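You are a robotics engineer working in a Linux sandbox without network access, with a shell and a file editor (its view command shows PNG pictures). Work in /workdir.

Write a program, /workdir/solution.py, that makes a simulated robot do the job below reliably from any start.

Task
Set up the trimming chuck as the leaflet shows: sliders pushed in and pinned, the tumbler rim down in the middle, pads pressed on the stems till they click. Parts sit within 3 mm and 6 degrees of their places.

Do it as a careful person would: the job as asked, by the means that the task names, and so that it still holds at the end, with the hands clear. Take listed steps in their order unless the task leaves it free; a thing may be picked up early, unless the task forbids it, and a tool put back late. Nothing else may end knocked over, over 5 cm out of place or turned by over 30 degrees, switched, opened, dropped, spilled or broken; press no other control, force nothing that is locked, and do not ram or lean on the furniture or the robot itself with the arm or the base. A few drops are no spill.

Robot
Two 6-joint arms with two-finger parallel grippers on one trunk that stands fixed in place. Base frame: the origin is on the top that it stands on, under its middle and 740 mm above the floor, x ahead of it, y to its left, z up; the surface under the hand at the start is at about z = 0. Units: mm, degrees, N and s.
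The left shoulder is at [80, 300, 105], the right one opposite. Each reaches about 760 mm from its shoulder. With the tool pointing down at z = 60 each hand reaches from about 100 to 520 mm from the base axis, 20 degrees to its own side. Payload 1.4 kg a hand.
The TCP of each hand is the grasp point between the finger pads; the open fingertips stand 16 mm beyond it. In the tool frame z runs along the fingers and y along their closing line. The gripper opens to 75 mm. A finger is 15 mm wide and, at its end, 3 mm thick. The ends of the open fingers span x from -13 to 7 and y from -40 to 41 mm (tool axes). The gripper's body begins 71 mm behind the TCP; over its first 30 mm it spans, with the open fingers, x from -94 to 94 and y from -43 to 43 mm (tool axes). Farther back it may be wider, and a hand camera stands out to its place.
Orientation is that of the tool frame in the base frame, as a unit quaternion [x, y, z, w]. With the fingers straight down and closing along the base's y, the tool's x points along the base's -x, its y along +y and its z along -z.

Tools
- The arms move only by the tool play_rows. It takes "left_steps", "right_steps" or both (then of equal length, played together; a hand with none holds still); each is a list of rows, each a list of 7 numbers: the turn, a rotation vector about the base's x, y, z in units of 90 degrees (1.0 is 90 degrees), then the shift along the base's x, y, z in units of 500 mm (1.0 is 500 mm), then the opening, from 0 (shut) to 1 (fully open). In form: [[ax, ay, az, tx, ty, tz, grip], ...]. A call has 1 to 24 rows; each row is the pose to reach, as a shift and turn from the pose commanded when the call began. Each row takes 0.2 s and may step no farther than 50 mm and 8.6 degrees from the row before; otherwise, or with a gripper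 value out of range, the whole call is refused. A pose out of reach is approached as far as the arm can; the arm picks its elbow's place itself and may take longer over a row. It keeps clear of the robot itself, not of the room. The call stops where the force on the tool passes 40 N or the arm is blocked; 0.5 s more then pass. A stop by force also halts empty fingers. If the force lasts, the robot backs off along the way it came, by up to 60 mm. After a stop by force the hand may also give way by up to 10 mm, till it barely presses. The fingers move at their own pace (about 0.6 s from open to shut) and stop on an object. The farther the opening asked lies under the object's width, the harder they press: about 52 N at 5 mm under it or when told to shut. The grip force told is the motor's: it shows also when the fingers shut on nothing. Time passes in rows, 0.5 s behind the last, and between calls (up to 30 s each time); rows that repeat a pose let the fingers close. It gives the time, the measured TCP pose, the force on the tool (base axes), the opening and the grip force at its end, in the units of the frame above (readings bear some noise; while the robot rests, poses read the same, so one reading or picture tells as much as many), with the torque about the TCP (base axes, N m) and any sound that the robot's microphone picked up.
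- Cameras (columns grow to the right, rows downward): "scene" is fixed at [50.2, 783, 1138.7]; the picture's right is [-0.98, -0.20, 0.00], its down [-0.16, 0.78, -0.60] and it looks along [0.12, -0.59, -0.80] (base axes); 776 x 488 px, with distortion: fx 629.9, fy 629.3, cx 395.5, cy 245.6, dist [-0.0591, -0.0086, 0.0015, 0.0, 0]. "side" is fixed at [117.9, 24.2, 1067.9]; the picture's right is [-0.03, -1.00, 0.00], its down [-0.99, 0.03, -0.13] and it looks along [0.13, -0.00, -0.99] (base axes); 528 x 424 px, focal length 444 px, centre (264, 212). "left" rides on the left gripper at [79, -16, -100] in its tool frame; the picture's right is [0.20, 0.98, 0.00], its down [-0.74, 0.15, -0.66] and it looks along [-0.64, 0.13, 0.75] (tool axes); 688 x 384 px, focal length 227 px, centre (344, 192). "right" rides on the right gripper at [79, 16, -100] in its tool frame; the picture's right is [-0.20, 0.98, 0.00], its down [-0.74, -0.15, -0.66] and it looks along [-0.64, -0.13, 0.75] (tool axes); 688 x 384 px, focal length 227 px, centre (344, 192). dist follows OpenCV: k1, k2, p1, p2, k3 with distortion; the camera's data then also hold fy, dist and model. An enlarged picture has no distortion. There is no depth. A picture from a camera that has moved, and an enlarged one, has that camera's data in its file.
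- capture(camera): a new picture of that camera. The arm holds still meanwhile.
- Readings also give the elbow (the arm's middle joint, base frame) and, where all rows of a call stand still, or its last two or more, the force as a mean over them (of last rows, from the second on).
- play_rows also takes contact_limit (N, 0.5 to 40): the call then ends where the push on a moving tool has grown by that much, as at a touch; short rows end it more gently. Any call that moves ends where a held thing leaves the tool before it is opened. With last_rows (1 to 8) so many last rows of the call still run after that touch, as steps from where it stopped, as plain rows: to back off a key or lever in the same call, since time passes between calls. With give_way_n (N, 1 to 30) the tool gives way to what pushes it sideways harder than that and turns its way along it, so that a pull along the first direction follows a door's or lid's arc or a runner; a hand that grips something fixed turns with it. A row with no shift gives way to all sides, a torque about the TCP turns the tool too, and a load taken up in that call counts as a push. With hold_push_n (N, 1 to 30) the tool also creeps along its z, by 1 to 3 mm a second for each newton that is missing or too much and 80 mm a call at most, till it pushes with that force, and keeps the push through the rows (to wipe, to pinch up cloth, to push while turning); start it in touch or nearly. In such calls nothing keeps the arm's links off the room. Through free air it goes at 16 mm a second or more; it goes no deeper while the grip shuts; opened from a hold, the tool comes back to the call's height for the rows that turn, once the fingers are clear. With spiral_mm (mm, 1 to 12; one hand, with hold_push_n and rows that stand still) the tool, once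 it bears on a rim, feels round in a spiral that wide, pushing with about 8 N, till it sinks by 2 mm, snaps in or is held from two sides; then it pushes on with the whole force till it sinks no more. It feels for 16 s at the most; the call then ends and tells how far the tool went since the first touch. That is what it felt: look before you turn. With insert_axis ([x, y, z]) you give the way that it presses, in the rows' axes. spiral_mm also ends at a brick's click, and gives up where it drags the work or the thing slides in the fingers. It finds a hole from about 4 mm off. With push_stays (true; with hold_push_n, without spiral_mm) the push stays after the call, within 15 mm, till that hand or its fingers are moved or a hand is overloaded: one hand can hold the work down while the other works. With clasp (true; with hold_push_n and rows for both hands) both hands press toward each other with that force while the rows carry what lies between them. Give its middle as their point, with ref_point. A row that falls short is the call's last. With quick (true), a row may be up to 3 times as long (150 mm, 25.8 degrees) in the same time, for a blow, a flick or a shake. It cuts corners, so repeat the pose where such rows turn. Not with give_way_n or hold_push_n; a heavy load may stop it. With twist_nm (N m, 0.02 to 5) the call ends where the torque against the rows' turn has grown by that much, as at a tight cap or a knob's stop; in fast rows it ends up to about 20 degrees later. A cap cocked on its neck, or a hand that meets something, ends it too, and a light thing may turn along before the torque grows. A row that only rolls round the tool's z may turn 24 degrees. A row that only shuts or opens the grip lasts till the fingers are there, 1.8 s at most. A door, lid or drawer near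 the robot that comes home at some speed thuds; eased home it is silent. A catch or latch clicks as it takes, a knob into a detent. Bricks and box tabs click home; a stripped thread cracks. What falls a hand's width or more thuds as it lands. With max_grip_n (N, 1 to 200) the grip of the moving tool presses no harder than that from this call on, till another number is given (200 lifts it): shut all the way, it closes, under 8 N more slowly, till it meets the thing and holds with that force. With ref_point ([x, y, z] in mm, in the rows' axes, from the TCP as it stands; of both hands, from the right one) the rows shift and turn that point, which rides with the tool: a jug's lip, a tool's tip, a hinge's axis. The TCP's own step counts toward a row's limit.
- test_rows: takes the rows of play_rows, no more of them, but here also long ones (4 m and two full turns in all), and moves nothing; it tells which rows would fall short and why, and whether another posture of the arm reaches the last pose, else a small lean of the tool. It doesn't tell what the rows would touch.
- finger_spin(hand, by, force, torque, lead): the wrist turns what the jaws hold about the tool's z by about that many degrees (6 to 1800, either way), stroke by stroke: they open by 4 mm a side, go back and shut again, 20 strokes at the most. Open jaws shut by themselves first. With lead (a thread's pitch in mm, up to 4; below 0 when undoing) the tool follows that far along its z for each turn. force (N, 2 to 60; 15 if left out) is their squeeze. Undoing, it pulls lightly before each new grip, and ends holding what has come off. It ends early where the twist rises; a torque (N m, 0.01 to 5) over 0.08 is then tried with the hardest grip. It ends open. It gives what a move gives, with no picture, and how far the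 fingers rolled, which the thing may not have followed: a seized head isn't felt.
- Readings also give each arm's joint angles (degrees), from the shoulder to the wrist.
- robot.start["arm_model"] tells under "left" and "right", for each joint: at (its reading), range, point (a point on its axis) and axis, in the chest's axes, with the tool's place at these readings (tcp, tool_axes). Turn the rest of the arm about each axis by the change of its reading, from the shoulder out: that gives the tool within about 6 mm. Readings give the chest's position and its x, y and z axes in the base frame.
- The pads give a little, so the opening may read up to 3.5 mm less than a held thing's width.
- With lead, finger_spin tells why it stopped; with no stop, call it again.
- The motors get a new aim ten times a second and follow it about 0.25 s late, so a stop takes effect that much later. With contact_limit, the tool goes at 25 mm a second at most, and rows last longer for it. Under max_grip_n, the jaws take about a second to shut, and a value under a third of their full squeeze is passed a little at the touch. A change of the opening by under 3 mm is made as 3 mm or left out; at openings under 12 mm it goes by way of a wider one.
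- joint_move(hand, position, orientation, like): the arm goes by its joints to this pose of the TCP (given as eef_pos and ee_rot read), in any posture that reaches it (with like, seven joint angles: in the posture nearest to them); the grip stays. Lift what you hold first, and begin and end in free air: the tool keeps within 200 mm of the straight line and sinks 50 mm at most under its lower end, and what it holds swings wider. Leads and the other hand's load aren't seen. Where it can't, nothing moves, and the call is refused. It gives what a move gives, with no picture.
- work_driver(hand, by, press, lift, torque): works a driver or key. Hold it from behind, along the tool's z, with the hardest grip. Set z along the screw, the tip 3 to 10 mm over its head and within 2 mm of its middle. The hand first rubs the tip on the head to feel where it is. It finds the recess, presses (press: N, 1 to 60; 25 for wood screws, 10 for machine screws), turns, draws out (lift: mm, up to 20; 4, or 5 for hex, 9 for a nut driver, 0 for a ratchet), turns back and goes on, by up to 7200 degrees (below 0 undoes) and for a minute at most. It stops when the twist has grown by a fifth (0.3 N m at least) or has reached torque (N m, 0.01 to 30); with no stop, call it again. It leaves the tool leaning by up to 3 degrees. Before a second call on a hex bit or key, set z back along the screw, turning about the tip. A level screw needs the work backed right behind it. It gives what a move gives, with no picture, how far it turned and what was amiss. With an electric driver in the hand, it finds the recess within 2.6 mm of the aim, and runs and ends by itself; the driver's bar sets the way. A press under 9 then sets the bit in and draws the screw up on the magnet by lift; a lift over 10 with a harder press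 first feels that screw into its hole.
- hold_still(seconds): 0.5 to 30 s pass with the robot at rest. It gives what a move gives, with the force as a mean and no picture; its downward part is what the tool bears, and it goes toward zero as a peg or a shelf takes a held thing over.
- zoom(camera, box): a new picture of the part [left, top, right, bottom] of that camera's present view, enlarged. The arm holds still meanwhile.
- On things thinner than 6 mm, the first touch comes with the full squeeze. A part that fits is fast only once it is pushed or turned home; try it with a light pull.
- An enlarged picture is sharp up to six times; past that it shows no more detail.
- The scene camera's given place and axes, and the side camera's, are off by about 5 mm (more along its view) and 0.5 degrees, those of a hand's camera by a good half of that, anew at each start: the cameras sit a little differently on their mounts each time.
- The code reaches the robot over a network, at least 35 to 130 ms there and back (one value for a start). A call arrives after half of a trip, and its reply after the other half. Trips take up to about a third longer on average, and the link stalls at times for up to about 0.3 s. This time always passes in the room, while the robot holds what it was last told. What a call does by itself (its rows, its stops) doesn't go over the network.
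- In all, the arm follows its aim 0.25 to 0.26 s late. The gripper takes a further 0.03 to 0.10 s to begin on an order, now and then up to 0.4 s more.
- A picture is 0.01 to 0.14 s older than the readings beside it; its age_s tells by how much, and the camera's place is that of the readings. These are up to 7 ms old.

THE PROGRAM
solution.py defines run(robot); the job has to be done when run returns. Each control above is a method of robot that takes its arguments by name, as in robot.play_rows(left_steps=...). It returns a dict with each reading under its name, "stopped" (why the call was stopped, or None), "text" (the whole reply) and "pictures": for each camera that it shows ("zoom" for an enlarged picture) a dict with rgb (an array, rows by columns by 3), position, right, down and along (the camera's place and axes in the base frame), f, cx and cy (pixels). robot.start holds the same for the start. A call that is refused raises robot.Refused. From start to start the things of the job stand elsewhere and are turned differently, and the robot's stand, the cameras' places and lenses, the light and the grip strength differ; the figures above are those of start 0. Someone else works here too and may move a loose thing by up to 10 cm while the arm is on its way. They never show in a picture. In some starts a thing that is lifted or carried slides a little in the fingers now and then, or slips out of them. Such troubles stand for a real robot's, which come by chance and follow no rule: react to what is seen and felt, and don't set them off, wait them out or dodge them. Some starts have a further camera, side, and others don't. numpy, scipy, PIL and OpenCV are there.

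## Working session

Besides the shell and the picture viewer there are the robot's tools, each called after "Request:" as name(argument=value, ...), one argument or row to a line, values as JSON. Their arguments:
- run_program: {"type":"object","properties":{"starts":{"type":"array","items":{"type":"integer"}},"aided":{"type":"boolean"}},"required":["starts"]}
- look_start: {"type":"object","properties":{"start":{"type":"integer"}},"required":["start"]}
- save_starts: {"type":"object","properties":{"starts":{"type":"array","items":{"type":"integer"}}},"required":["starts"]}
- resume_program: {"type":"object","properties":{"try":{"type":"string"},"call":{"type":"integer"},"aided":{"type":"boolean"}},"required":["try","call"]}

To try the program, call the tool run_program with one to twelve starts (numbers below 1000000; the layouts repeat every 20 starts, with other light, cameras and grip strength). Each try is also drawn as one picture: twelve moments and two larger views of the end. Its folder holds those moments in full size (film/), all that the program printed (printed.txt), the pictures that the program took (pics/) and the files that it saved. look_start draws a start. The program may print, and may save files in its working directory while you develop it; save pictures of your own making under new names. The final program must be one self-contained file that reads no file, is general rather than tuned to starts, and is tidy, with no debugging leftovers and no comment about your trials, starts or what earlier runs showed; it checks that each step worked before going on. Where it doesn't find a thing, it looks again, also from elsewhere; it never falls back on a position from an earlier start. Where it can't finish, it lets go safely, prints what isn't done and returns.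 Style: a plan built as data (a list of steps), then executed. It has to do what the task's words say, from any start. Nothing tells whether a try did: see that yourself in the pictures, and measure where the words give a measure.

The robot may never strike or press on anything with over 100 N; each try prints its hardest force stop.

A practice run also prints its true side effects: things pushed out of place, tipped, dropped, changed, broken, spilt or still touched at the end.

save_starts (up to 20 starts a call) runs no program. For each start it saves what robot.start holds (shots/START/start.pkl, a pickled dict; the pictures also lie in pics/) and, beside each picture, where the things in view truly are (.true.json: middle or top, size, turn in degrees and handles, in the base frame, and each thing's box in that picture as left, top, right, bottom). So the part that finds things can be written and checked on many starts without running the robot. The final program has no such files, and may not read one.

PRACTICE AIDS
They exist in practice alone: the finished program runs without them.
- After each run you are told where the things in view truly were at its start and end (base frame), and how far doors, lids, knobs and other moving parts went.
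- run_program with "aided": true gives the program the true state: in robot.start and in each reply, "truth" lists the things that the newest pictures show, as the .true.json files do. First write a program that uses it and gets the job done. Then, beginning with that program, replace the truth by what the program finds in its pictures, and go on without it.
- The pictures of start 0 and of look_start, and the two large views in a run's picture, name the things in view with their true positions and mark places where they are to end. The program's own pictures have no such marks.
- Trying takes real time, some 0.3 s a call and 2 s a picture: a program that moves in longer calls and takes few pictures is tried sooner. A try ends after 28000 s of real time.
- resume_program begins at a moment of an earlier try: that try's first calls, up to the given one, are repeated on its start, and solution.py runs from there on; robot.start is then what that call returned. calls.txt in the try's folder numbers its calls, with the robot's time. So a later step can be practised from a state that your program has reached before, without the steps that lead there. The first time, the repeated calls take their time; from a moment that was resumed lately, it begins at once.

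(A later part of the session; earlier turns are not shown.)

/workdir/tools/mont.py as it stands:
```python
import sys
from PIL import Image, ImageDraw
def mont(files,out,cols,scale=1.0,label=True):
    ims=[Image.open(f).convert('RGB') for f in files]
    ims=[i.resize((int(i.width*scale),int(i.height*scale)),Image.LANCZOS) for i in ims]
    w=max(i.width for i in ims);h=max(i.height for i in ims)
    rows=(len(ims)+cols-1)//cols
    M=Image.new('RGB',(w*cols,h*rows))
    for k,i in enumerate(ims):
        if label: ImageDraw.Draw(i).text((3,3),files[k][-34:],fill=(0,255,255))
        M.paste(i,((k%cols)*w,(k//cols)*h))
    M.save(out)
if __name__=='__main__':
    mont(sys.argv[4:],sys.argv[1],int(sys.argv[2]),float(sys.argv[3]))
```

```bash
cd /workdir; mkdir -p src exp; cat > src/a_geo.py <<'E'
import itertools
import math

import cv2
import numpy as np
from scipy.optimize import least_squares
from scipy.spatial.transform import Rotation

X, Y, Z = np.eye(3)


# ---------------------------------------------------------------- poses

def unit(v):
    v = np.asarray(v, float)
    return v / max(np.linalg.norm(v), 1e-12)


def turn(vector):
    """Rotation matrix of a rotation vector in radians."""
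    return cv2.Rodrigues(np.asarray(vector, float))[0]


def about(axis, degrees):
    return turn(unit(axis) * math.radians(degrees))


def turn_vector(matrix):
    return Rotation.from_matrix(matrix[:3, :3]).as_rotvec()


def pose(rotation=None, place=(0, 0, 0)):
    out = np.eye(4)
    if rotation is not None:
        out[:3, :3] = rotation
    out[:3, 3] = place
    return out


def inverse(p):
    return pose(p[:3, :3].T, -p[:3, :3].T @ p[:3, 3])


def carry(p, points):
    return np.asarray(points, float) @ p[:3, :3].T + p[:3, 3]


def shifted(p, by):
    return pose(p[:3, :3], p[:3, 3] + by)


def apart(a, b):
    """Distance (mm) and angle (degrees) between two poses."""
    cosine = (np.trace(a[:3, :3].T @ b[:3, :3]) - 1) / 2
    return np.linalg.norm(a[:3, 3] - b[:3, 3]), math.degrees(math.acos(np.clip(cosine, -1, 1)))


def between(a, b, share):
    rotation = turn(share * turn_vector(b[:3, :3] @ a[:3, :3].T)) @ a[:3, :3]
    return pose(rotation, a[:3, 3] + share * (b[:3, 3] - a[:3, 3]))


def angle(a, b):
    return math.degrees(math.acos(np.clip(unit(a) @ unit(b), -1, 1)))


def onto(a, b):
    """The least rotation that takes direction a to direction b."""
    axis = np.cross(unit(a), unit(b))
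    if np.linalg.norm(axis) < 1e-9:
        axis = np.cross(a, X if abs(unit(a)[0]) < 0.9 else Y)
    return about(axis, angle(a, b))


# ---------------------------------------------------------------- arm kinematics
# Joints in radians: yaw, shoulder, elbow, wrist pitch, wrist swing, roll.

ARM_FOOT = {"left": np.array([60.0, 300.0, 105.0]), "right": np.array([60.0, -300.0, 105.0])}
SHOULDER_OUT, UPPER_ARM, FOREARM, WRIST_DROP = 20.0, 264.0, np.array([245.0, 0.0, 60.0]), 74.0
WRIST_TO_TCP = np.array([44.0, 0.0, 166.3])
TOOL_DOWN = np.diag([-1.0, 1.0, -1.0])
JOINT_RANGE = {"left": np.radians([[-173, 148], [-88, 118], [-88, 85], [-178, -2], [-88, 88], [-118, 118]]),
               "right": np.radians([[-148, 173], [-88, 118], [-88, 85], [-178, -2], [-88, 88], [-118, 118]])}


def links(side, q):
    """Points on the six joints' axes, these axes, and the tool's pose."""
    r1 = turn(Z * q[0])
    r2 = r1 @ turn(Y * q[1])
    r3 = r2 @ turn(Y * q[2])
    r4 = r3 @ turn(Y * q[3])
    r5 = r4 @ turn(X * q[4])
    tool = r5 @ turn(Z * q[5]) @ TOOL_DOWN
    shoulder = ARM_FOOT[side] + r1[:, 0] * SHOULDER_OUT
    elbow = shoulder + r2[:, 2] * UPPER_ARM
    knuckle = elbow + r3 @ FOREARM
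    wrist = knuckle - r4[:, 2] * WRIST_DROP
    points = np.array([ARM_FOOT[side], shoulder, elbow, knuckle, wrist, wrist])
    axes = np.array([Z, r1[:, 1], r1[:, 1], r1[:, 1], r4[:, 0], r5[:, 2]])
    return points, axes, pose(tool, wrist + tool @ WRIST_TO_TCP)


def tool_at(side, q):
    return links(side, q)[2]


def joints_for(side, p):
    """The elbow-up joint angles of a tool pose, or None beyond the arm's length."""
    wx, wy, wz = p[:3, 3] - p[:3, :3] @ WRIST_TO_TCP - ARM_FOOT[side]
    yaw = math.atan2(wy, wx)
    m = turn(-Z * yaw) @ p[:3, :3] @ TOOL_DOWN
    swing = math.asin(min(1.0, max(-1.0, -m[1, 2])))
    pitch, roll = math.atan2(m[0, 2], m[2, 2]), math.atan2(m[1, 0], m[1, 1])
    out = math.hypot(wx, wy) - SHOULDER_OUT + WRIST_DROP * math.sin(pitch)
    up = wz + WRIST_DROP * math.cos(pitch)
    span, fore = math.hypot(out, up), math.hypot(FOREARM[0], FOREARM[2])
    if not 40 < span < UPPER_ARM + fore:
        return None
    shoulder = math.atan2(out, up) - math.acos((span ** 2 + UPPER_ARM ** 2 - fore ** 2) / (2 * span * UPPER_ARM))
    fore_lean = math.atan2(out - UPPER_ARM * math.sin(shoulder), up - UPPER_ARM * math.cos(shoulder))
    elbow = fore_lean - math.atan2(FOREARM[0], FOREARM[2]) - shoulder
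    return np.array([yaw, shoulder, elbow, pitch - shoulder - elbow, swing, roll])


def slack(side, q):
    """Degrees by which the joint nearest to its end stays inside its range."""
    if q is None:
        return -99.0
    limits = JOINT_RANGE[side]
    return math.degrees(min((q - limits[:, 0]).min(), (limits[:, 1] - q).min()))


def hand_pose(place, heading, lean=0.0):
    """A tool pose with the camera behind the heading and the fingers leaning ahead by lean."""
    return pose(about(Z, heading) @ about(Y, -lean) @ TOOL_DOWN, place)
E
cat > exp/base0.py <<'E'
import pickle
class A0:
    def __init__(s,robot,side):
        s.robot,s.side=robot,side; s.r=robot.start; s.cmd=s.read(); s.grip=1.0
    def read(s):
        return pose(Rotation.from_quat(s.r[s.side+'_ee_rot']).as_matrix(),s.r[s.side+'_eef_pos'])
    def play(s,ps,grip=None,**kw):
        if grip is not None: s.grip=grip
        for i in range(0,len(ps),24):
            ch=ps[i:i+24]
            rows=[list(turn_vector(p[:3,:3]@s.cmd[:3,:3].T)/(math.pi/2))+list((p[:3,3]-s.cmd[:3,3])/500)+[s.grip] for p in ch]
            s.r=s.robot.play_rows(**{s.side+'_steps':rows},**kw); s.cmd=ch[-1]
            for k in s.r:
                if 'reach' in k: print(k,s.r[k])
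            if s.r['stopped']: print(s.r['stopped']); s.cmd=s.read(); break
        return s.r
    def go(s,p,**kw):
        q0,q1=joints_for(s.side,s.cmd),joints_for(s.side,p)
        assert slack(s.side,q1)>1,(p,q1)
        n=1
        while True:
            ps=[tool_at(s.side,q0+(q1-q0)*(i+1)/n) for i in range(n)]
            d=[apart(a,b) for a,b in zip([s.cmd]+ps,ps)]
            if max(x[0] for x in d)<45 and max(x[1] for x in d)<8: break
            n+=1
        return s.play(ps,**kw)
    def line(s,p,step=20,**kw):
        d,a=apart(s.cmd,p); n=max(1,int(math.ceil(max(d/step,a/8))))
        return s.play([between(s.cmd,p,(i+1)/n) for i in range(n)],**kw)
    def jm(s,p):
        s.r=s.robot.joint_move(hand=s.side,position=list(p[:3,3]),orientation=list(Rotation.from_matrix(p[:3,:3]).as_quat())); s.cmd=p
def campose(p): return pose(np.array([p['right'],p['down'],p['along']]).T,p['position'])
def zoom_at(robot,cam,full,pt,half):
    c=carry(inverse(campose(full)),pt); u=full['cx']+full['f']*c[0]/c[2]; v=full['cy']+full['f']*c[1]/c[2]
    H,W=full['rgb'].shape[:2]; h=max(half*full['f']/c[2],H/12); w=h*W/H
    u=np.clip(u,w,W-w); v=np.clip(v,h,H-h)
    return robot.zoom(camera=cam,box=[int(u-w),int(v-h),int(u+w),int(v+h)])['pictures']['zoom']
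E
cat > exp/e1.py <<'E'
def run(robot):
    rng=np.random.default_rng(1)
    L,R=A0(robot,'left'),A0(robot,'right')
    log=[]
    PC=[t for t in robot.start['truth'] if t['name']=='chuck plate'][0]['centre']
    for a,o in((L,R),(R,L)):
        sg=1 if a is L else -1
        o.go(hand_pose([250,-sg*450,140],-sg*30,10))
        a.go(hand_pose([330,sg*250,150],0,15))
        n=0
        while n<22:
            hd=-sg*35+rng.uniform(-100,100); d=np.array([math.cos(math.radians(hd)),math.sin(math.radians(hd)),0])
            p=hand_pose(np.array([PC[0],PC[1],0])+d*rng.uniform(-10,60)+[rng.uniform(-30,30),rng.uniform(-30,30),rng.uniform(105,160)],hd,rng.uniform(-10,25))
            q=joints_for(a.side,p)
            if slack(a.side,q)<3 or carry(p,[-94,0,-100])[0]>500: continue
            n+=1
            a.go(p); r1=a.r
            full=robot.capture(camera=a.side)['pictures'][a.side]
            ps=[tool_at(a.side,q+np.radians([.6,.6,.8,1.5,1.5,1.5])*(-1)**i*(1-i/8)) for i in range(9)]
            a.play(ps); r2=a.r
            full2=robot.capture(camera=a.side)['pictures'][a.side]
            log.append(dict(side=a.side,cmd=p,r1=r1,r2=r2,pic1=full,pic2=full2))
        a.go(hand_pose([330,sg*250,150],0,15))
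    pickle.dump(log,open('log.pkl','wb'))
E
cat src/a_geo.py exp/base0.py exp/e1.py > solution.py
cat > /tmp/t.py <<'E'
exec(open('/workdir/src/a_geo.py').read())
rng=np.random.default_rng(0)
for i in range(3):
    q=rng.uniform(-.5,.5,6); print(q-joints_for('left',tool_at('left',q)))
print(tool_at('left',np.radians([-0.4,24.8,74.8-90,80.5-90,89.5-90,0.5])))
E
python3 /tmp/t.py
```

```text
[-2.77555756e-17 -6.10622664e-16  1.16573418e-15 -6.10622664e-16
  1.11022302e-16 -5.55111512e-17]
[-5.55111512e-17  0.00000000e+00 -2.22044605e-16  2.22044605e-16
  0.00000000e+00  0.00000000e+00]
[-1.66533454e-16 -5.55111512e-17 -1.66533454e-16  2.22044605e-16
  1.11022302e-16  1.24900090e-16]
[[-9.99996819e-01 -1.76081061e-03 -1.80614159e-03  3.97871814e+02]
 [-1.74500765e-03  9.99960509e-01 -8.71413871e-03  2.95805951e+02]
 [ 1.82141421e-03 -8.71095926e-03 -9.99960400e-01  1.22741514e+02]
 [ 0.00000000e+00  0.00000000e+00  0.00000000e+00  1.00000000e+00]]
```

Request:
run_program(
  starts=[0],
  aided=true,
)

```text
start 0: the program ran to its end; ended at 231 s after 182 calls; force stops 0; side effects: none; picture: runs/004_start0/film.png
truly, at the start (base frame, mm): jaw slider middle [448.0, 225.0, 26.0], turned 0.0 degrees; locking pin middle [445.0, 315.0, 30.0], turned -90.0 degrees; jaw stem middle [445.0, -125.0, 42.0], turned -90.0 degrees; jaw slider middle [373.0, 228.0, 26.0], turned 76.0 degrees; locking pin middle [390.0, 315.0, 30.0], turned -90.0 degrees; jaw stem middle [395.0, -125.0, 42.0], turned -90.0 degrees; jaw slider middle [301.0, 224.0, 26.0], turned 36.0 degrees; locking pin middle [335.0, 315.0, 30.0], turned -90.0 degrees; jaw stem middle [345.0, -125.0, 42.0], turned -90.0 degrees; upturned tumbler middle [170.0, -149.0, 43.0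], turned 125.0 degrees; jaw pad middle [475.0, -270.0, 17.0], turned 10.0 degrees; jaw pad middle [442.0, -187.0, 22.0], turned 79.0 degrees; jaw pad middle [257.0, -178.0, 22.0], turned -103.0 degrees; chuck plate middle [355.0, 50.0, 28.0], turned -90.0 degrees; chuck board middle [355.0, 50.0, 14.0], turned -90.0 degrees; chuck leaflet middle [629.0, 72.0, 133.0], turned -85.0 degrees
truly, at the end (base frame, mm): jaw slider middle [448.0, 225.0, 26.0], turned 0.0 degrees; locking pin middle [445.0, 315.0, 30.0], turned -90.0 degrees; jaw stem middle [445.0, -125.0, 42.0], turned -90.0 degrees; jaw slider middle [373.0, 228.0, 26.0], turned 76.0 degrees; locking pin middle [390.0, 315.0, 30.0], turned -90.0 degrees; jaw stem middle [395.0, -125.0, 42.0], turned -90.0 degrees; jaw slider middle [301.0, 224.0, 26.0], turned 36.0 degrees; locking pin middle [335.0, 315.0, 30.0], turned -90.0 degrees; jaw stem middle [345.0, -125.0, 42.0], turned -90.0 degrees; upturned tumbler middle [170.0, -149.0, 43.0], turned 125.0 degrees; jaw pad middle [475.0, -270.0, 17.0], turned 10.0 degrees; jaw pad middle [442.0, -187.0, 22.0], turned 79.0 degrees; jaw pad middle [257.0, -178.0, 22.0], turned -103.0 degrees; orange t-shirt middle [364.0, 632.0, 32.0], its own corners (two of the hem, then the upper outer ends) [[359.0, 711.0, 1.0], [369.0, 639.0, 1.0], [266.0, 582.0, 1.0], [441.0, 687.0, 1.0]], the middle of its top edge [342.0, 548.0, 5.0], 21% lying open; chuck plate middle [355.0, 50.0, 28.0], turned -90.0 degrees; chuck board middle [355.0, 50.0, 14.0], turned -90.0 degrees
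```

```bash
cd /workdir; cat > /tmp/t.py <<'E'
exec(open('/workdir/src/a_geo.py').read()); exec(open('/workdir/exp/base0.py').read())
np.set_printoptions(precision=2,suppress=True,linewidth=200)
log=pickle.load(open('runs/004_start0/log.pkl','rb'))
for l in log[:14]+log[22:30]:
    s=l['side']; q=joints_for(s,l['cmd']); o=[]
    for r,pic in((l['r1'],l['pic1']),(l['r2'],l['pic2'])):
        p=pose(Rotation.from_quat(r[s+'_ee_rot']).as_matrix(),r[s+'_eef_pos'])
        o+= [np.degrees(joints_for(s,p)-q),p[:3,3]-l['cmd'][:3,3]]
    print(*o,(inverse(p)@campose(pic))[:3,3])
E
python3 /tmp/t.py;  python3 tools/mont.py v/a.png 3 0.9 $(ls runs/004_start0/pics/*t.png | awk 'NR%10==4')
```

```text
[ 0.31 -1.    0.65 -0.3   0.11  0.24] [0.54 2.57 4.15] [ 0.01 -0.44  0.15  0.1   0.05  0.07] [-0.76  0.77  2.45] [  79.19  -16.07 -101.  ]
[ 0.18  0.79 -0.41  0.45  0.19  0.23] [ 1.01  1.41 -3.69] [ 0.02  0.2   0.43 -0.15  0.15  0.12] [-0.39  1.01 -3.49] [  78.56  -16.66 -100.84]
[ 0.27 -0.64  0.36 -0.21 -0.51 -0.35] [-0.56  0.9   2.36] [ 0.12 -0.26  0.48 -0.17  0.    0.09] [-0.36  1.4  -0.34] [  77.89  -15.8  -100.59]
[-0.33  1.1  -0.83  0.58  0.51  0.52] [ 0.5  -1.8  -3.02] [-0.02  0.3   0.   -0.02 -0.02  0.15] [-0.   -0.4  -1.92] [  79.02  -16.35 -101.2 ]
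[ 0.   -0.78  0.77 -0.48 -0.13 -0.33] [-1.07  0.65  1.8 ] [-0.15 -0.15  0.25  0.01  0.01  0.08] [-1.47 -0.25 -0.2 ] [  79.07  -15.99 -101.19]
[ 0.22 -0.54 -0.19 -0.4   0.41  0.43] [3.3  0.54 4.56] [ 0.08 -0.24  0.07  0.07  0.09  0.03] [0.1  1.04 1.26] [  78.4   -16.96 -101.  ]
[-0.1  -0.85  0.79 -0.41 -0.26 -0.27] [-1.72 -0.19  2.22] [-0.02 -0.24  0.18  0.01  0.02  0.11] [-0.72  0.41  0.82] [  79.08  -16.51 -100.83]
[-0.23 -0.53  0.37 -0.21 -0.47 -0.51] [-2.47 -1.49  2.16] [ 0.04 -0.23  0.23 -0.23  0.03  0.01] [0.33 0.21 0.56] [  78.69  -16.02 -100.89]
[ 0.32  1.1  -0.38 -0.26  0.21  0.38] [ 3.73 -0.22 -5.36] [-0.    0.37  0.14  0.08  0.12  0.03] [-0.17  0.68 -2.86] [  78.79  -17.01 -100.71]
[-0.13 -0.79  0.57  0.14 -0.42 -0.41] [-3.78  0.62  2.83] [ 0.06 -0.21  0.12 -0.24 -0.02  0.05] [ 0.62 -0.08  0.83] [  79.38  -16.02 -100.77]
[ 0.36  0.68 -0.5   0.36  0.23  0.31] [ 2.33  1.94 -2.12] [ 0.02  0.41 -0.16  0.22 -0.02 -0.01] [-0.07  0.24 -1.92] [  78.75  -16.98 -100.82]
[-0.16  0.74 -0.35 -0.2  -0.55 -0.55] [-0.02 -3.38 -2.95] [-0.03  0.28  0.4  -0.34 -0.15  0.18] [-0.42 -0.48 -3.45] [  78.82  -15.88 -100.61]
[ 0.17  0.8  -0.53  0.44  0.29  0.48] [ 1.35  1.15 -2.65] [0.01 0.32 0.17 0.02 0.12 0.27] [-0.45  0.75 -2.85] [  78.87  -16.97 -100.65]
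[ 0.09 -0.51  0.21  0.75 -0.21 -0.24] [-3.07  2.92  1.94] [ 0.01 -0.34  0.08  0.06 -0.09  0.1 ] [-0.67  0.22  1.94] [  78.95  -15.93 -101.16]
[-0.56 -1.64  1.91 -0.62 -0.15 -0.17] [ 1.98 -5.83  4.43] [-0.19 -0.51  0.12  0.01  0.2   0.08] [ 0.48 -1.23  3.63] [ 79.71  18.12 -98.89]
[ 0.32  1.11 -1.33  1.1  -0.59 -0.5 ] [-0.58  1.21 -2.51] [ 0.19  0.29  0.3  -0.16 -0.14 -0.15] [-1.28  0.31 -3.71] [ 79.53  17.41 -99.01]
[-0.27 -0.83  0.99 -0.59  0.8   0.48] [-0.94 -0.91  1.66] [ 0.06 -0.19  0.12  0.   -0.14 -0.14] [-0.24 -0.21  0.96] [ 80.1   15.98 -99.26]
[ 0.13  0.76  0.14  0.22 -0.41 -0.15] [-0.42 -0.65 -6.69] [ 0.04  0.12  0.97 -0.31 -0.05 -0.07] [-1.02 -0.95 -5.39] [ 78.66  17.4  -98.61]
[-0.16  0.85 -0.42  0.26  0.51 -0.34] [-0.13  0.54 -4.28] [-0.07  0.2  -0.11  0.26  0.1   0.04] [-0.23 -0.66 -0.98] [ 79.    17.42 -98.36]
[-0.22 -0.75  0.79  0.2   0.34  0.37] [-1.41 -3.24  2.06] [-0.03 -0.18  0.04 -0.23  0.01 -0.  ] [0.69 0.46 1.26] [ 78.75  17.43 -98.71]
[-0.2   0.62 -0.1  -0.38  0.44  0.08] [ 1.3   1.45 -3.95] [ 0.04  0.36 -0.26  0.27 -0.14 -0.21] [ 0.1  -0.05 -1.35] [ 80.43  15.56 -99.21]
[ 0.22 -0.98  1.26  0.   -0.41 -0.29] [-3.29 -2.98  1.36] [-0.02 -0.34  0.48  0.07  0.16  0.  ] [-1.49 -1.38  0.16] [ 80.17  16.88 -98.98]
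```

View /workdir/v/a.png

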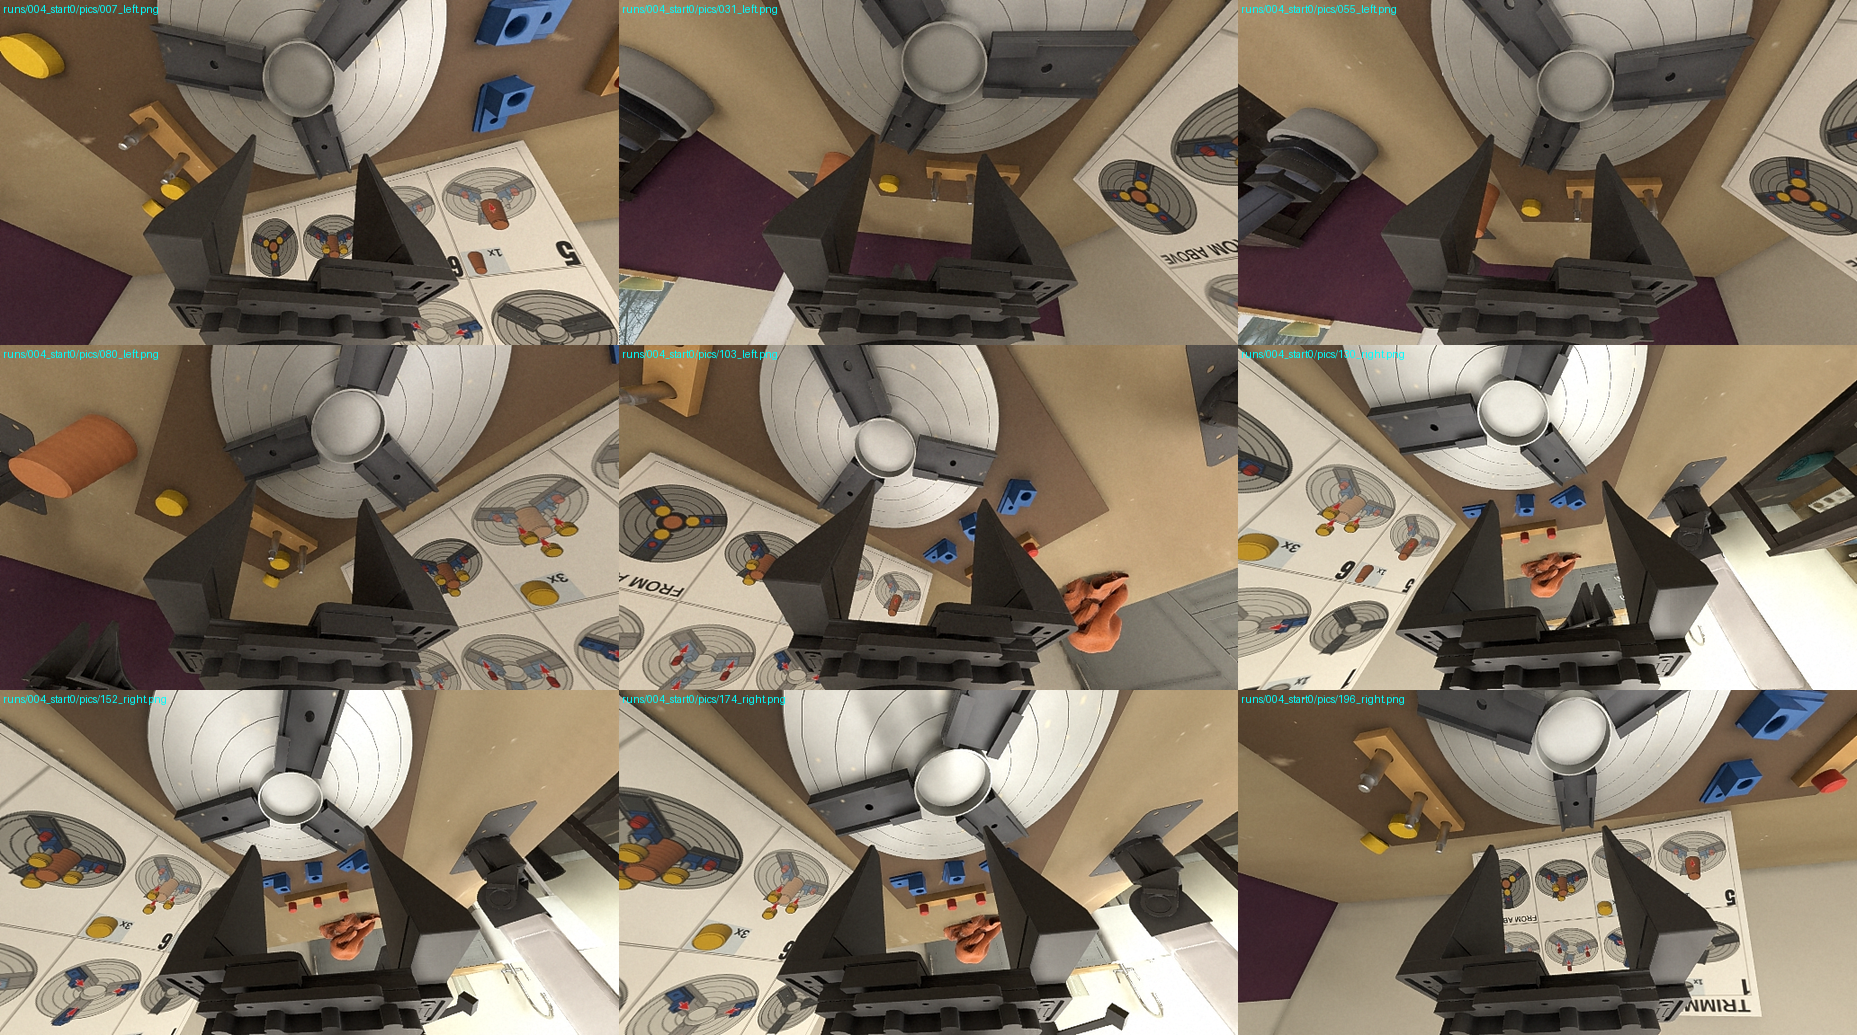

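```bash
cd /workdir; cat > exp/e2.py <<'E'
def run(robot):
    L,R=A0(robot,'left'),A0(robot,'right')
    log=[]
    def shot(a,p,targets):
        q=joints_for(a.side,p)
        if slack(a.side,q)<2: print('skip',p[:3,3],slack(a.side,q)); return
        up=a.cmd.copy()
        if up[2,3]<110: a.line(shifted(up,[0,0,115-up[2,3]]))
        if p[2,3]<110: a.go(shifted(p,[0,0,115-p[2,3]])); a.line(p)
        else: a.go(p)
        robot.hold_still(seconds=0.5)
        full=robot.capture(camera=a.side)['pictures'][a.side]
        log.append(dict(side=a.side,full=full,r=a.r,zooms=[(n,zoom_at(robot,a.side,full,t,h)) for n,t,h in targets]))
    R.go(hand_pose([250,-450,140],-30,10))
    C=np.array([355,50,30.])
    def ch(k,r): return C+r*np.array([math.cos(k*2*math.pi/3),math.sin(k*2*math.pi/3),0])
    L.go(hand_pose([330,250,140],0,15))
    shot(L,hand_pose([335,85,75],-60,20),[('ch',ch(1,45),22),('ch',ch(1,75),40),('ring',C,45)])
    shot(L,hand_pose([345,70,70],-60,35),[('ch',ch(1,45),22),('ch',ch(1,75),40),('ring',C,45),('ch',ch(0,75),40),('ch',ch(2,75),40)])
    shot(L,hand_pose([315,130,70],-60,35),[('ch',ch(1,45),22),('ch',ch(1,115),22),('ring',C,45)])
    shot(L,hand_pose([430,60,75],0,25),[('ch',ch(0,45),22),('ch',ch(0,75),40),('ring',C,45)])
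    shot(L,hand_pose([350,140,75],30,25),[('ch',ch(1,45),22),('ch',ch(1,75),40),('ch',ch(1,110),22)])
    shot(L,hand_pose([320,80,75],-130,15),[('ch',ch(1,45),22),('ch',ch(1,75),40),('ch',ch(0,45),22)])
    S=[[448,225,26],[373,228,26],[301,224,26]]; P=[[445,315,30],[390,315,30],[335,315,30]]
    for hd,le,pl in((0,30,[385,230,75]),(-90,25,[370,220,75]),(90,25,[370,235,75]),(0,0,[420,230,75]),(-45,35,[400,210,70]),(0,30,[310,225,70])):
        shot(L,hand_pose(pl,hd,le),[('sl',s,28) for s in S]+[('pin',P[1],25)])
    shot(L,hand_pose([390,320,75],90,30),[('pin',p,22) for p in P]+[('rack',P[1],70)])
    L.line(shifted(L.cmd,[0,0,60])); L.go(hand_pose([250,450,140],30,10))
    R.go(hand_pose([330,-250,140],0,15))
    T=[[445,-125,45],[395,-125,45],[345,-125,45]]
    for hd,le,pl in((90,30,[395,-125,100]),(0,25,[400,-170,100]),(45,10,[420,-110,105])):
        shot(R,hand_pose(pl,hd,le),[('stem',t,38) for t in T]+[('stemtop',[395,-125,65],10),('pad',[442,-187,22],22),('pad',[475,-270,17],22)])
    shot(R,hand_pose([200,-120,125],60,0),[('tum',[170,-149,43],60)])
    shot(R,hand_pose([230,-130,115],100,10),[('tum',[170,-149,43],60)])
    pickle.dump(log,open('log.pkl','wb'))
E
cat src/a_geo.py exp/base0.py exp/e2.py > solution.py
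```

```text
(no output)
```

Request:
run_program(
  starts=[0],
)

```text
start 0: the program ran to its end; ended at 115 s after 159 calls; force stops 0; side effects: none; picture: runs/005_start0/film.png
truly, at the start (base frame, mm): jaw slider middle [448.0, 225.0, 26.0], turned 0.0 degrees; locking pin middle [445.0, 315.0, 30.0], turned -90.0 degrees; jaw stem middle [445.0, -125.0, 42.0], turned -90.0 degrees; jaw slider middle [373.0, 228.0, 26.0], turned 76.0 degrees; locking pin middle [390.0, 315.0, 30.0], turned -90.0 degrees; jaw stem middle [395.0, -125.0, 42.0], turned -90.0 degrees; jaw slider middle [301.0, 224.0, 26.0], turned 36.0 degrees; locking pin middle [335.0, 315.0, 30.0], turned -90.0 degrees; jaw stem middle [345.0, -125.0, 42.0], turned -90.0 degrees; upturned tumbler middle [170.0, -149.0, 43.0], turned 125.0 degrees; jaw pad middle [475.0, -270.0, 17.0], turned 10.0 degrees; jaw pad middle [442.0, -187.0, 22.0], turned 79.0 degrees; jaw pad middle [257.0, -178.0, 22.0], turned -103.0 degrees; chuck plate middle [355.0, 50.0, 28.0], turned -90.0 degrees; chuck board middle [355.0, 50.0, 14.0], turned -90.0 degrees; chuck leaflet middle [629.0, 72.0, 133.0], turned -85.0 degrees
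truly, at the end (base frame, mm): jaw slider middle [460.0, 276.0, 26.0], turned -8.0 degrees; locking pin middle [445.0, 315.0, 30.0], turned -90.0 degrees; jaw stem middle [445.0, -125.0, 42.0], turned -90.0 degrees; jaw slider middle [373.0, 228.0, 26.0], turned 76.0 degrees; locking pin middle [390.0, 315.0, 30.0], turned -90.0 degrees; jaw stem middle [395.0, -125.0, 42.0], turned -90.0 degrees; jaw slider middle [301.0, 224.0, 26.0], turned 36.0 degrees; locking pin middle [335.0, 315.0, 30.0], turned -90.0 degrees; jaw stem middle [345.0, -125.0, 42.0], turned -90.0 degrees; upturned tumbler middle [170.0, -149.0, 43.0], turned 125.0 degrees; jaw pad middle [475.0, -270.0, 17.0], turned 10.0 degrees; jaw pad middle [442.0, -187.0, 22.0], turned 79.0 degrees; jaw pad middle [257.0, -178.0, 22.0], turned -103.0 degrees; orange t-shirt middle [364.0, 632.0, 32.0], its own corners (two of the hem, then the upper outer ends) [[359.0, 711.0, 1.0], [369.0, 639.0, 1.0], [266.0, 582.0, 1.0], [441.0, 687.0, 1.0]], the middle of its top edge [342.0, 548.0, 5.0], 21% lying open; chuck plate middle [355.0, 50.0, 28.0], turned -90.0 degrees; chuck board middle [355.0, 50.0, 14.0], turned -90.0 degrees
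```

```bash
cd /workdir; d=$(ls -d runs/* | tail -1); ls $d/pics/*.png | xargs -n1 basename | tr '\n' ' '; python3 tools/mont.py v/a.png 3 0.95 $(ls $d/pics/*zoom.png | sed -n '1p;2p;4p;5p;9p;10p;12p;13p;15p;16p;17p;18p')
```

```text
000_left.png 000_right.png 000_scene.png 000_side.png 007_left.png 008_zoom.png 009_zoom.png 010_zoom.png 016_left.png 017_zoom.png 018_zoom.png 019_zoom.png 020_zoom.png 021_zoom.png 026_left.png 027_zoom.png 029_zoom.png 030_zoom.png 036_left.png 037_zoom.png 038_zoom.png 039_zoom.png 045_left.png 046_zoom.png 047_zoom.png 048_zoom.png 054_left.png 055_zoom.png 056_zoom.png 057_zoom.png 063_left.png 064_zoom.png 065_zoom.png 066_zoom.png 067_zoom.png 073_left.png 074_zoom.png 075_zoom.png 076_zoom.png 077_zoom.png 084_left.png 085_zoom.png 086_zoom.png 087_zoom.png 088_zoom.png 094_left.png 095_zoom.png 096_zoom.png 097_zoom.png 098_zoom.png 104_left.png 105_zoom.png 106_zoom.png 107_zoom.png 108_zoom.png 114_left.png 115_zoom.png 116_zoom.png 117_zoom.png 118_zoom.png 124_left.png 125_zoom.png 126_zoom.png 127_zoom.png 128_zoom.png 137_right.png 138_zoom.png 139_zoom.png 140_zoom.png 141_zoom.png 142_zoom.png 143_zoom.png 149_right.png 150_zoom.png 151_zoom.png 152_zoom.png 153_zoom.png 154_zoom.png 155_zoom.png 161_right.png 162_zoom.png 163_zoom.png 164_zoom.png 165_zoom.png 166_zoom.png 167_zoom.png 172_right.png 173_zoom.png 176_right.png 177_zoom.png 
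```

View /workdir/v/a.png

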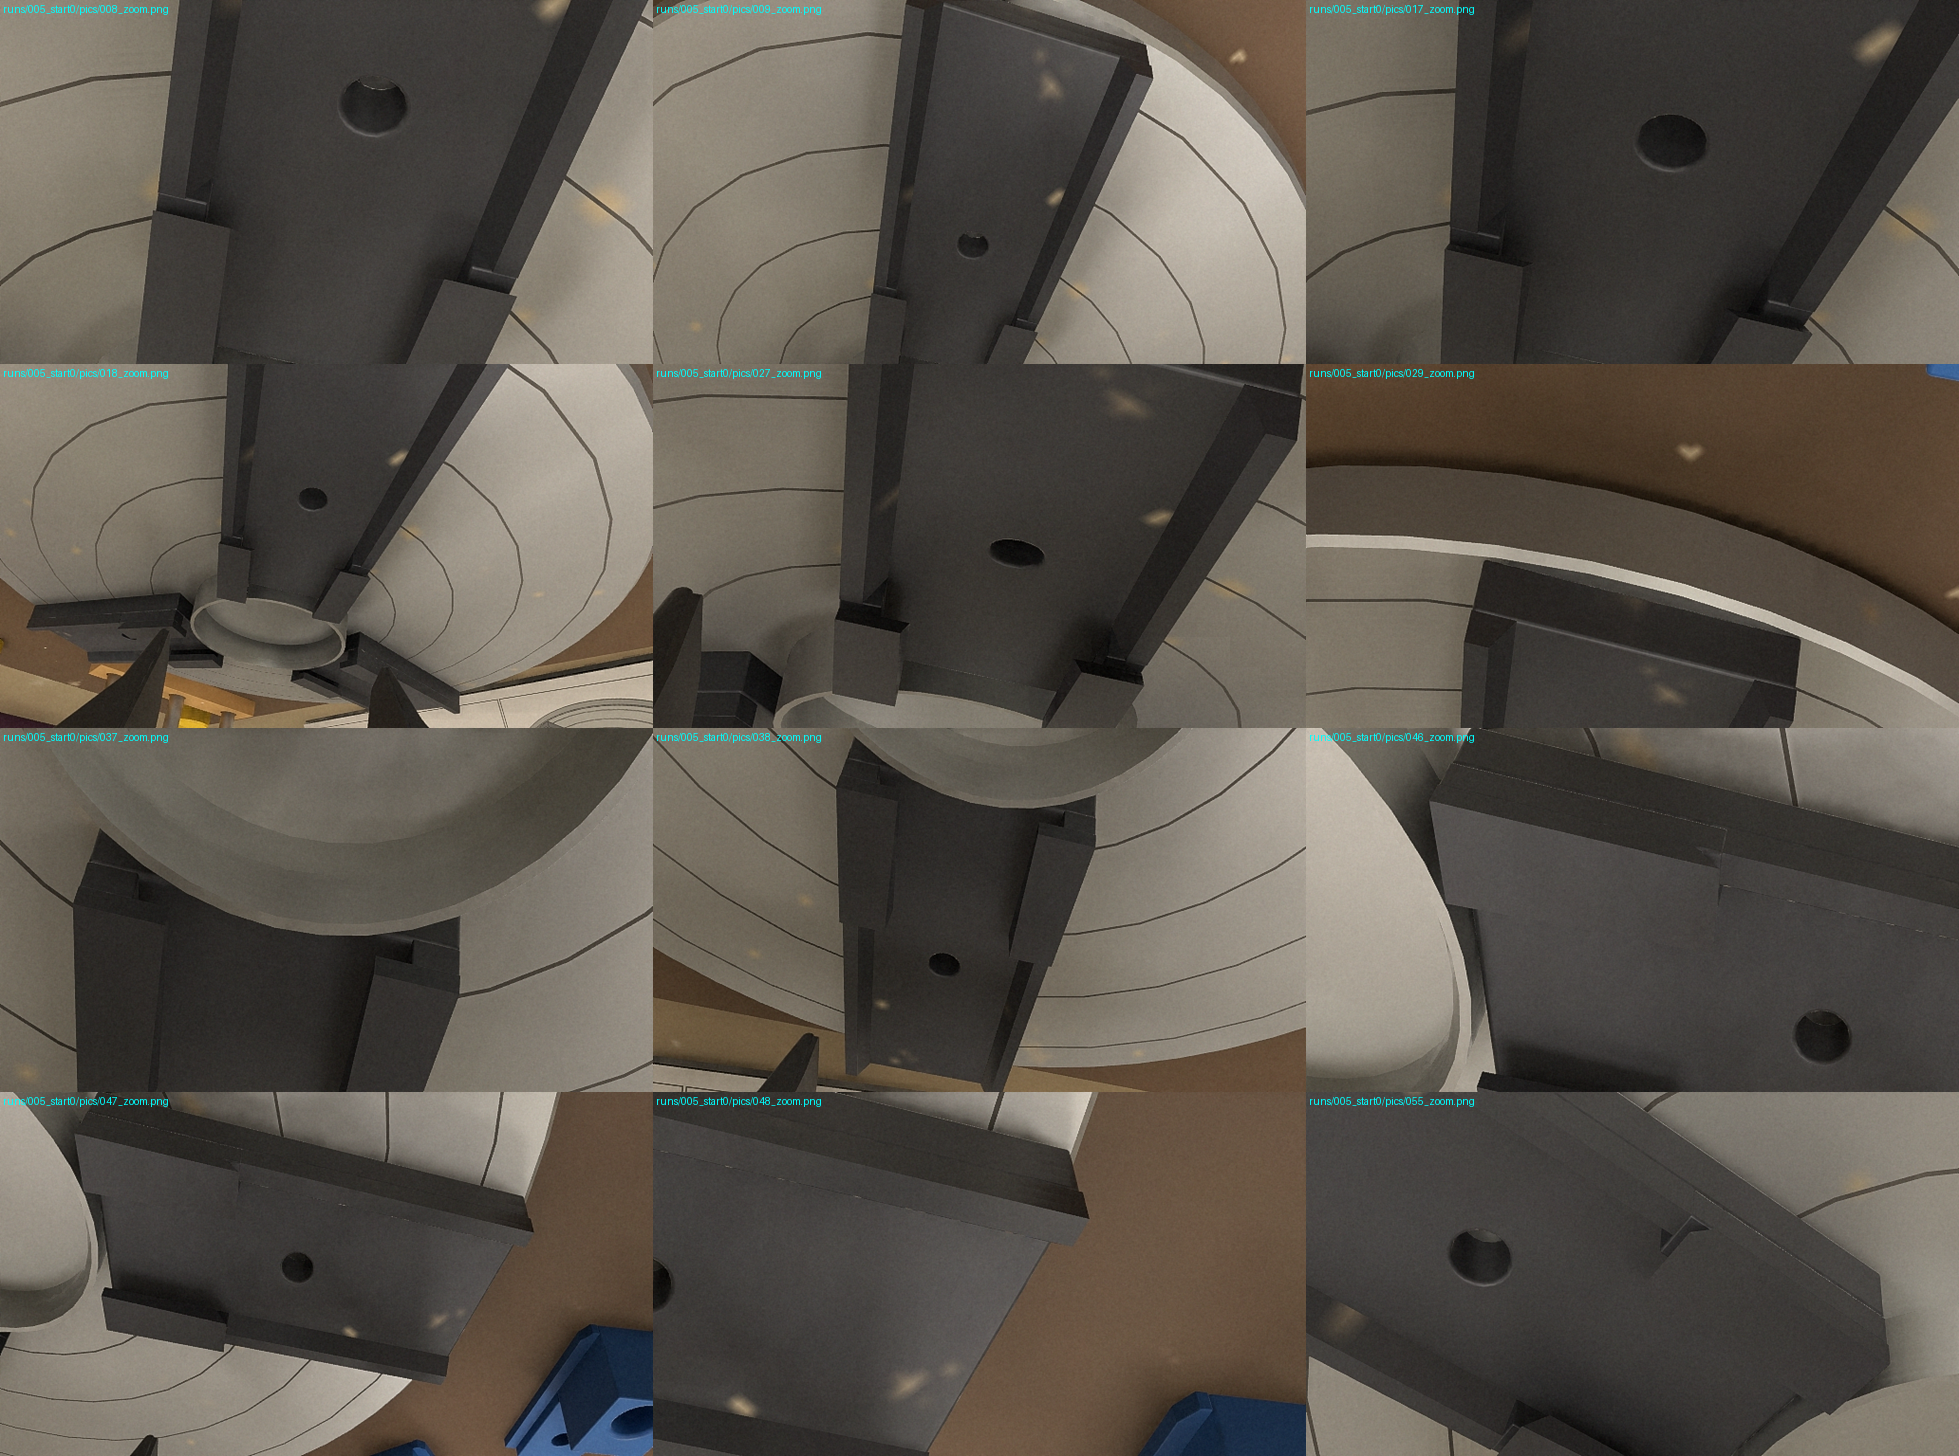

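```bash
cd /workdir; d=runs/005_start0/pics; python3 tools/mont.py v/a.png 3 0.95 $(for i in 065 066 075 076 086 087 096 106 116 067 126 128; do echo $d/${i}_zoom.png; done); python3 tools/mont.py v/b.png 3 0.95 $(for i in 139 141 142 151 163 165 155 173 177; do echo $d/${i}_zoom.png; done)
```

```text
(no output)
```

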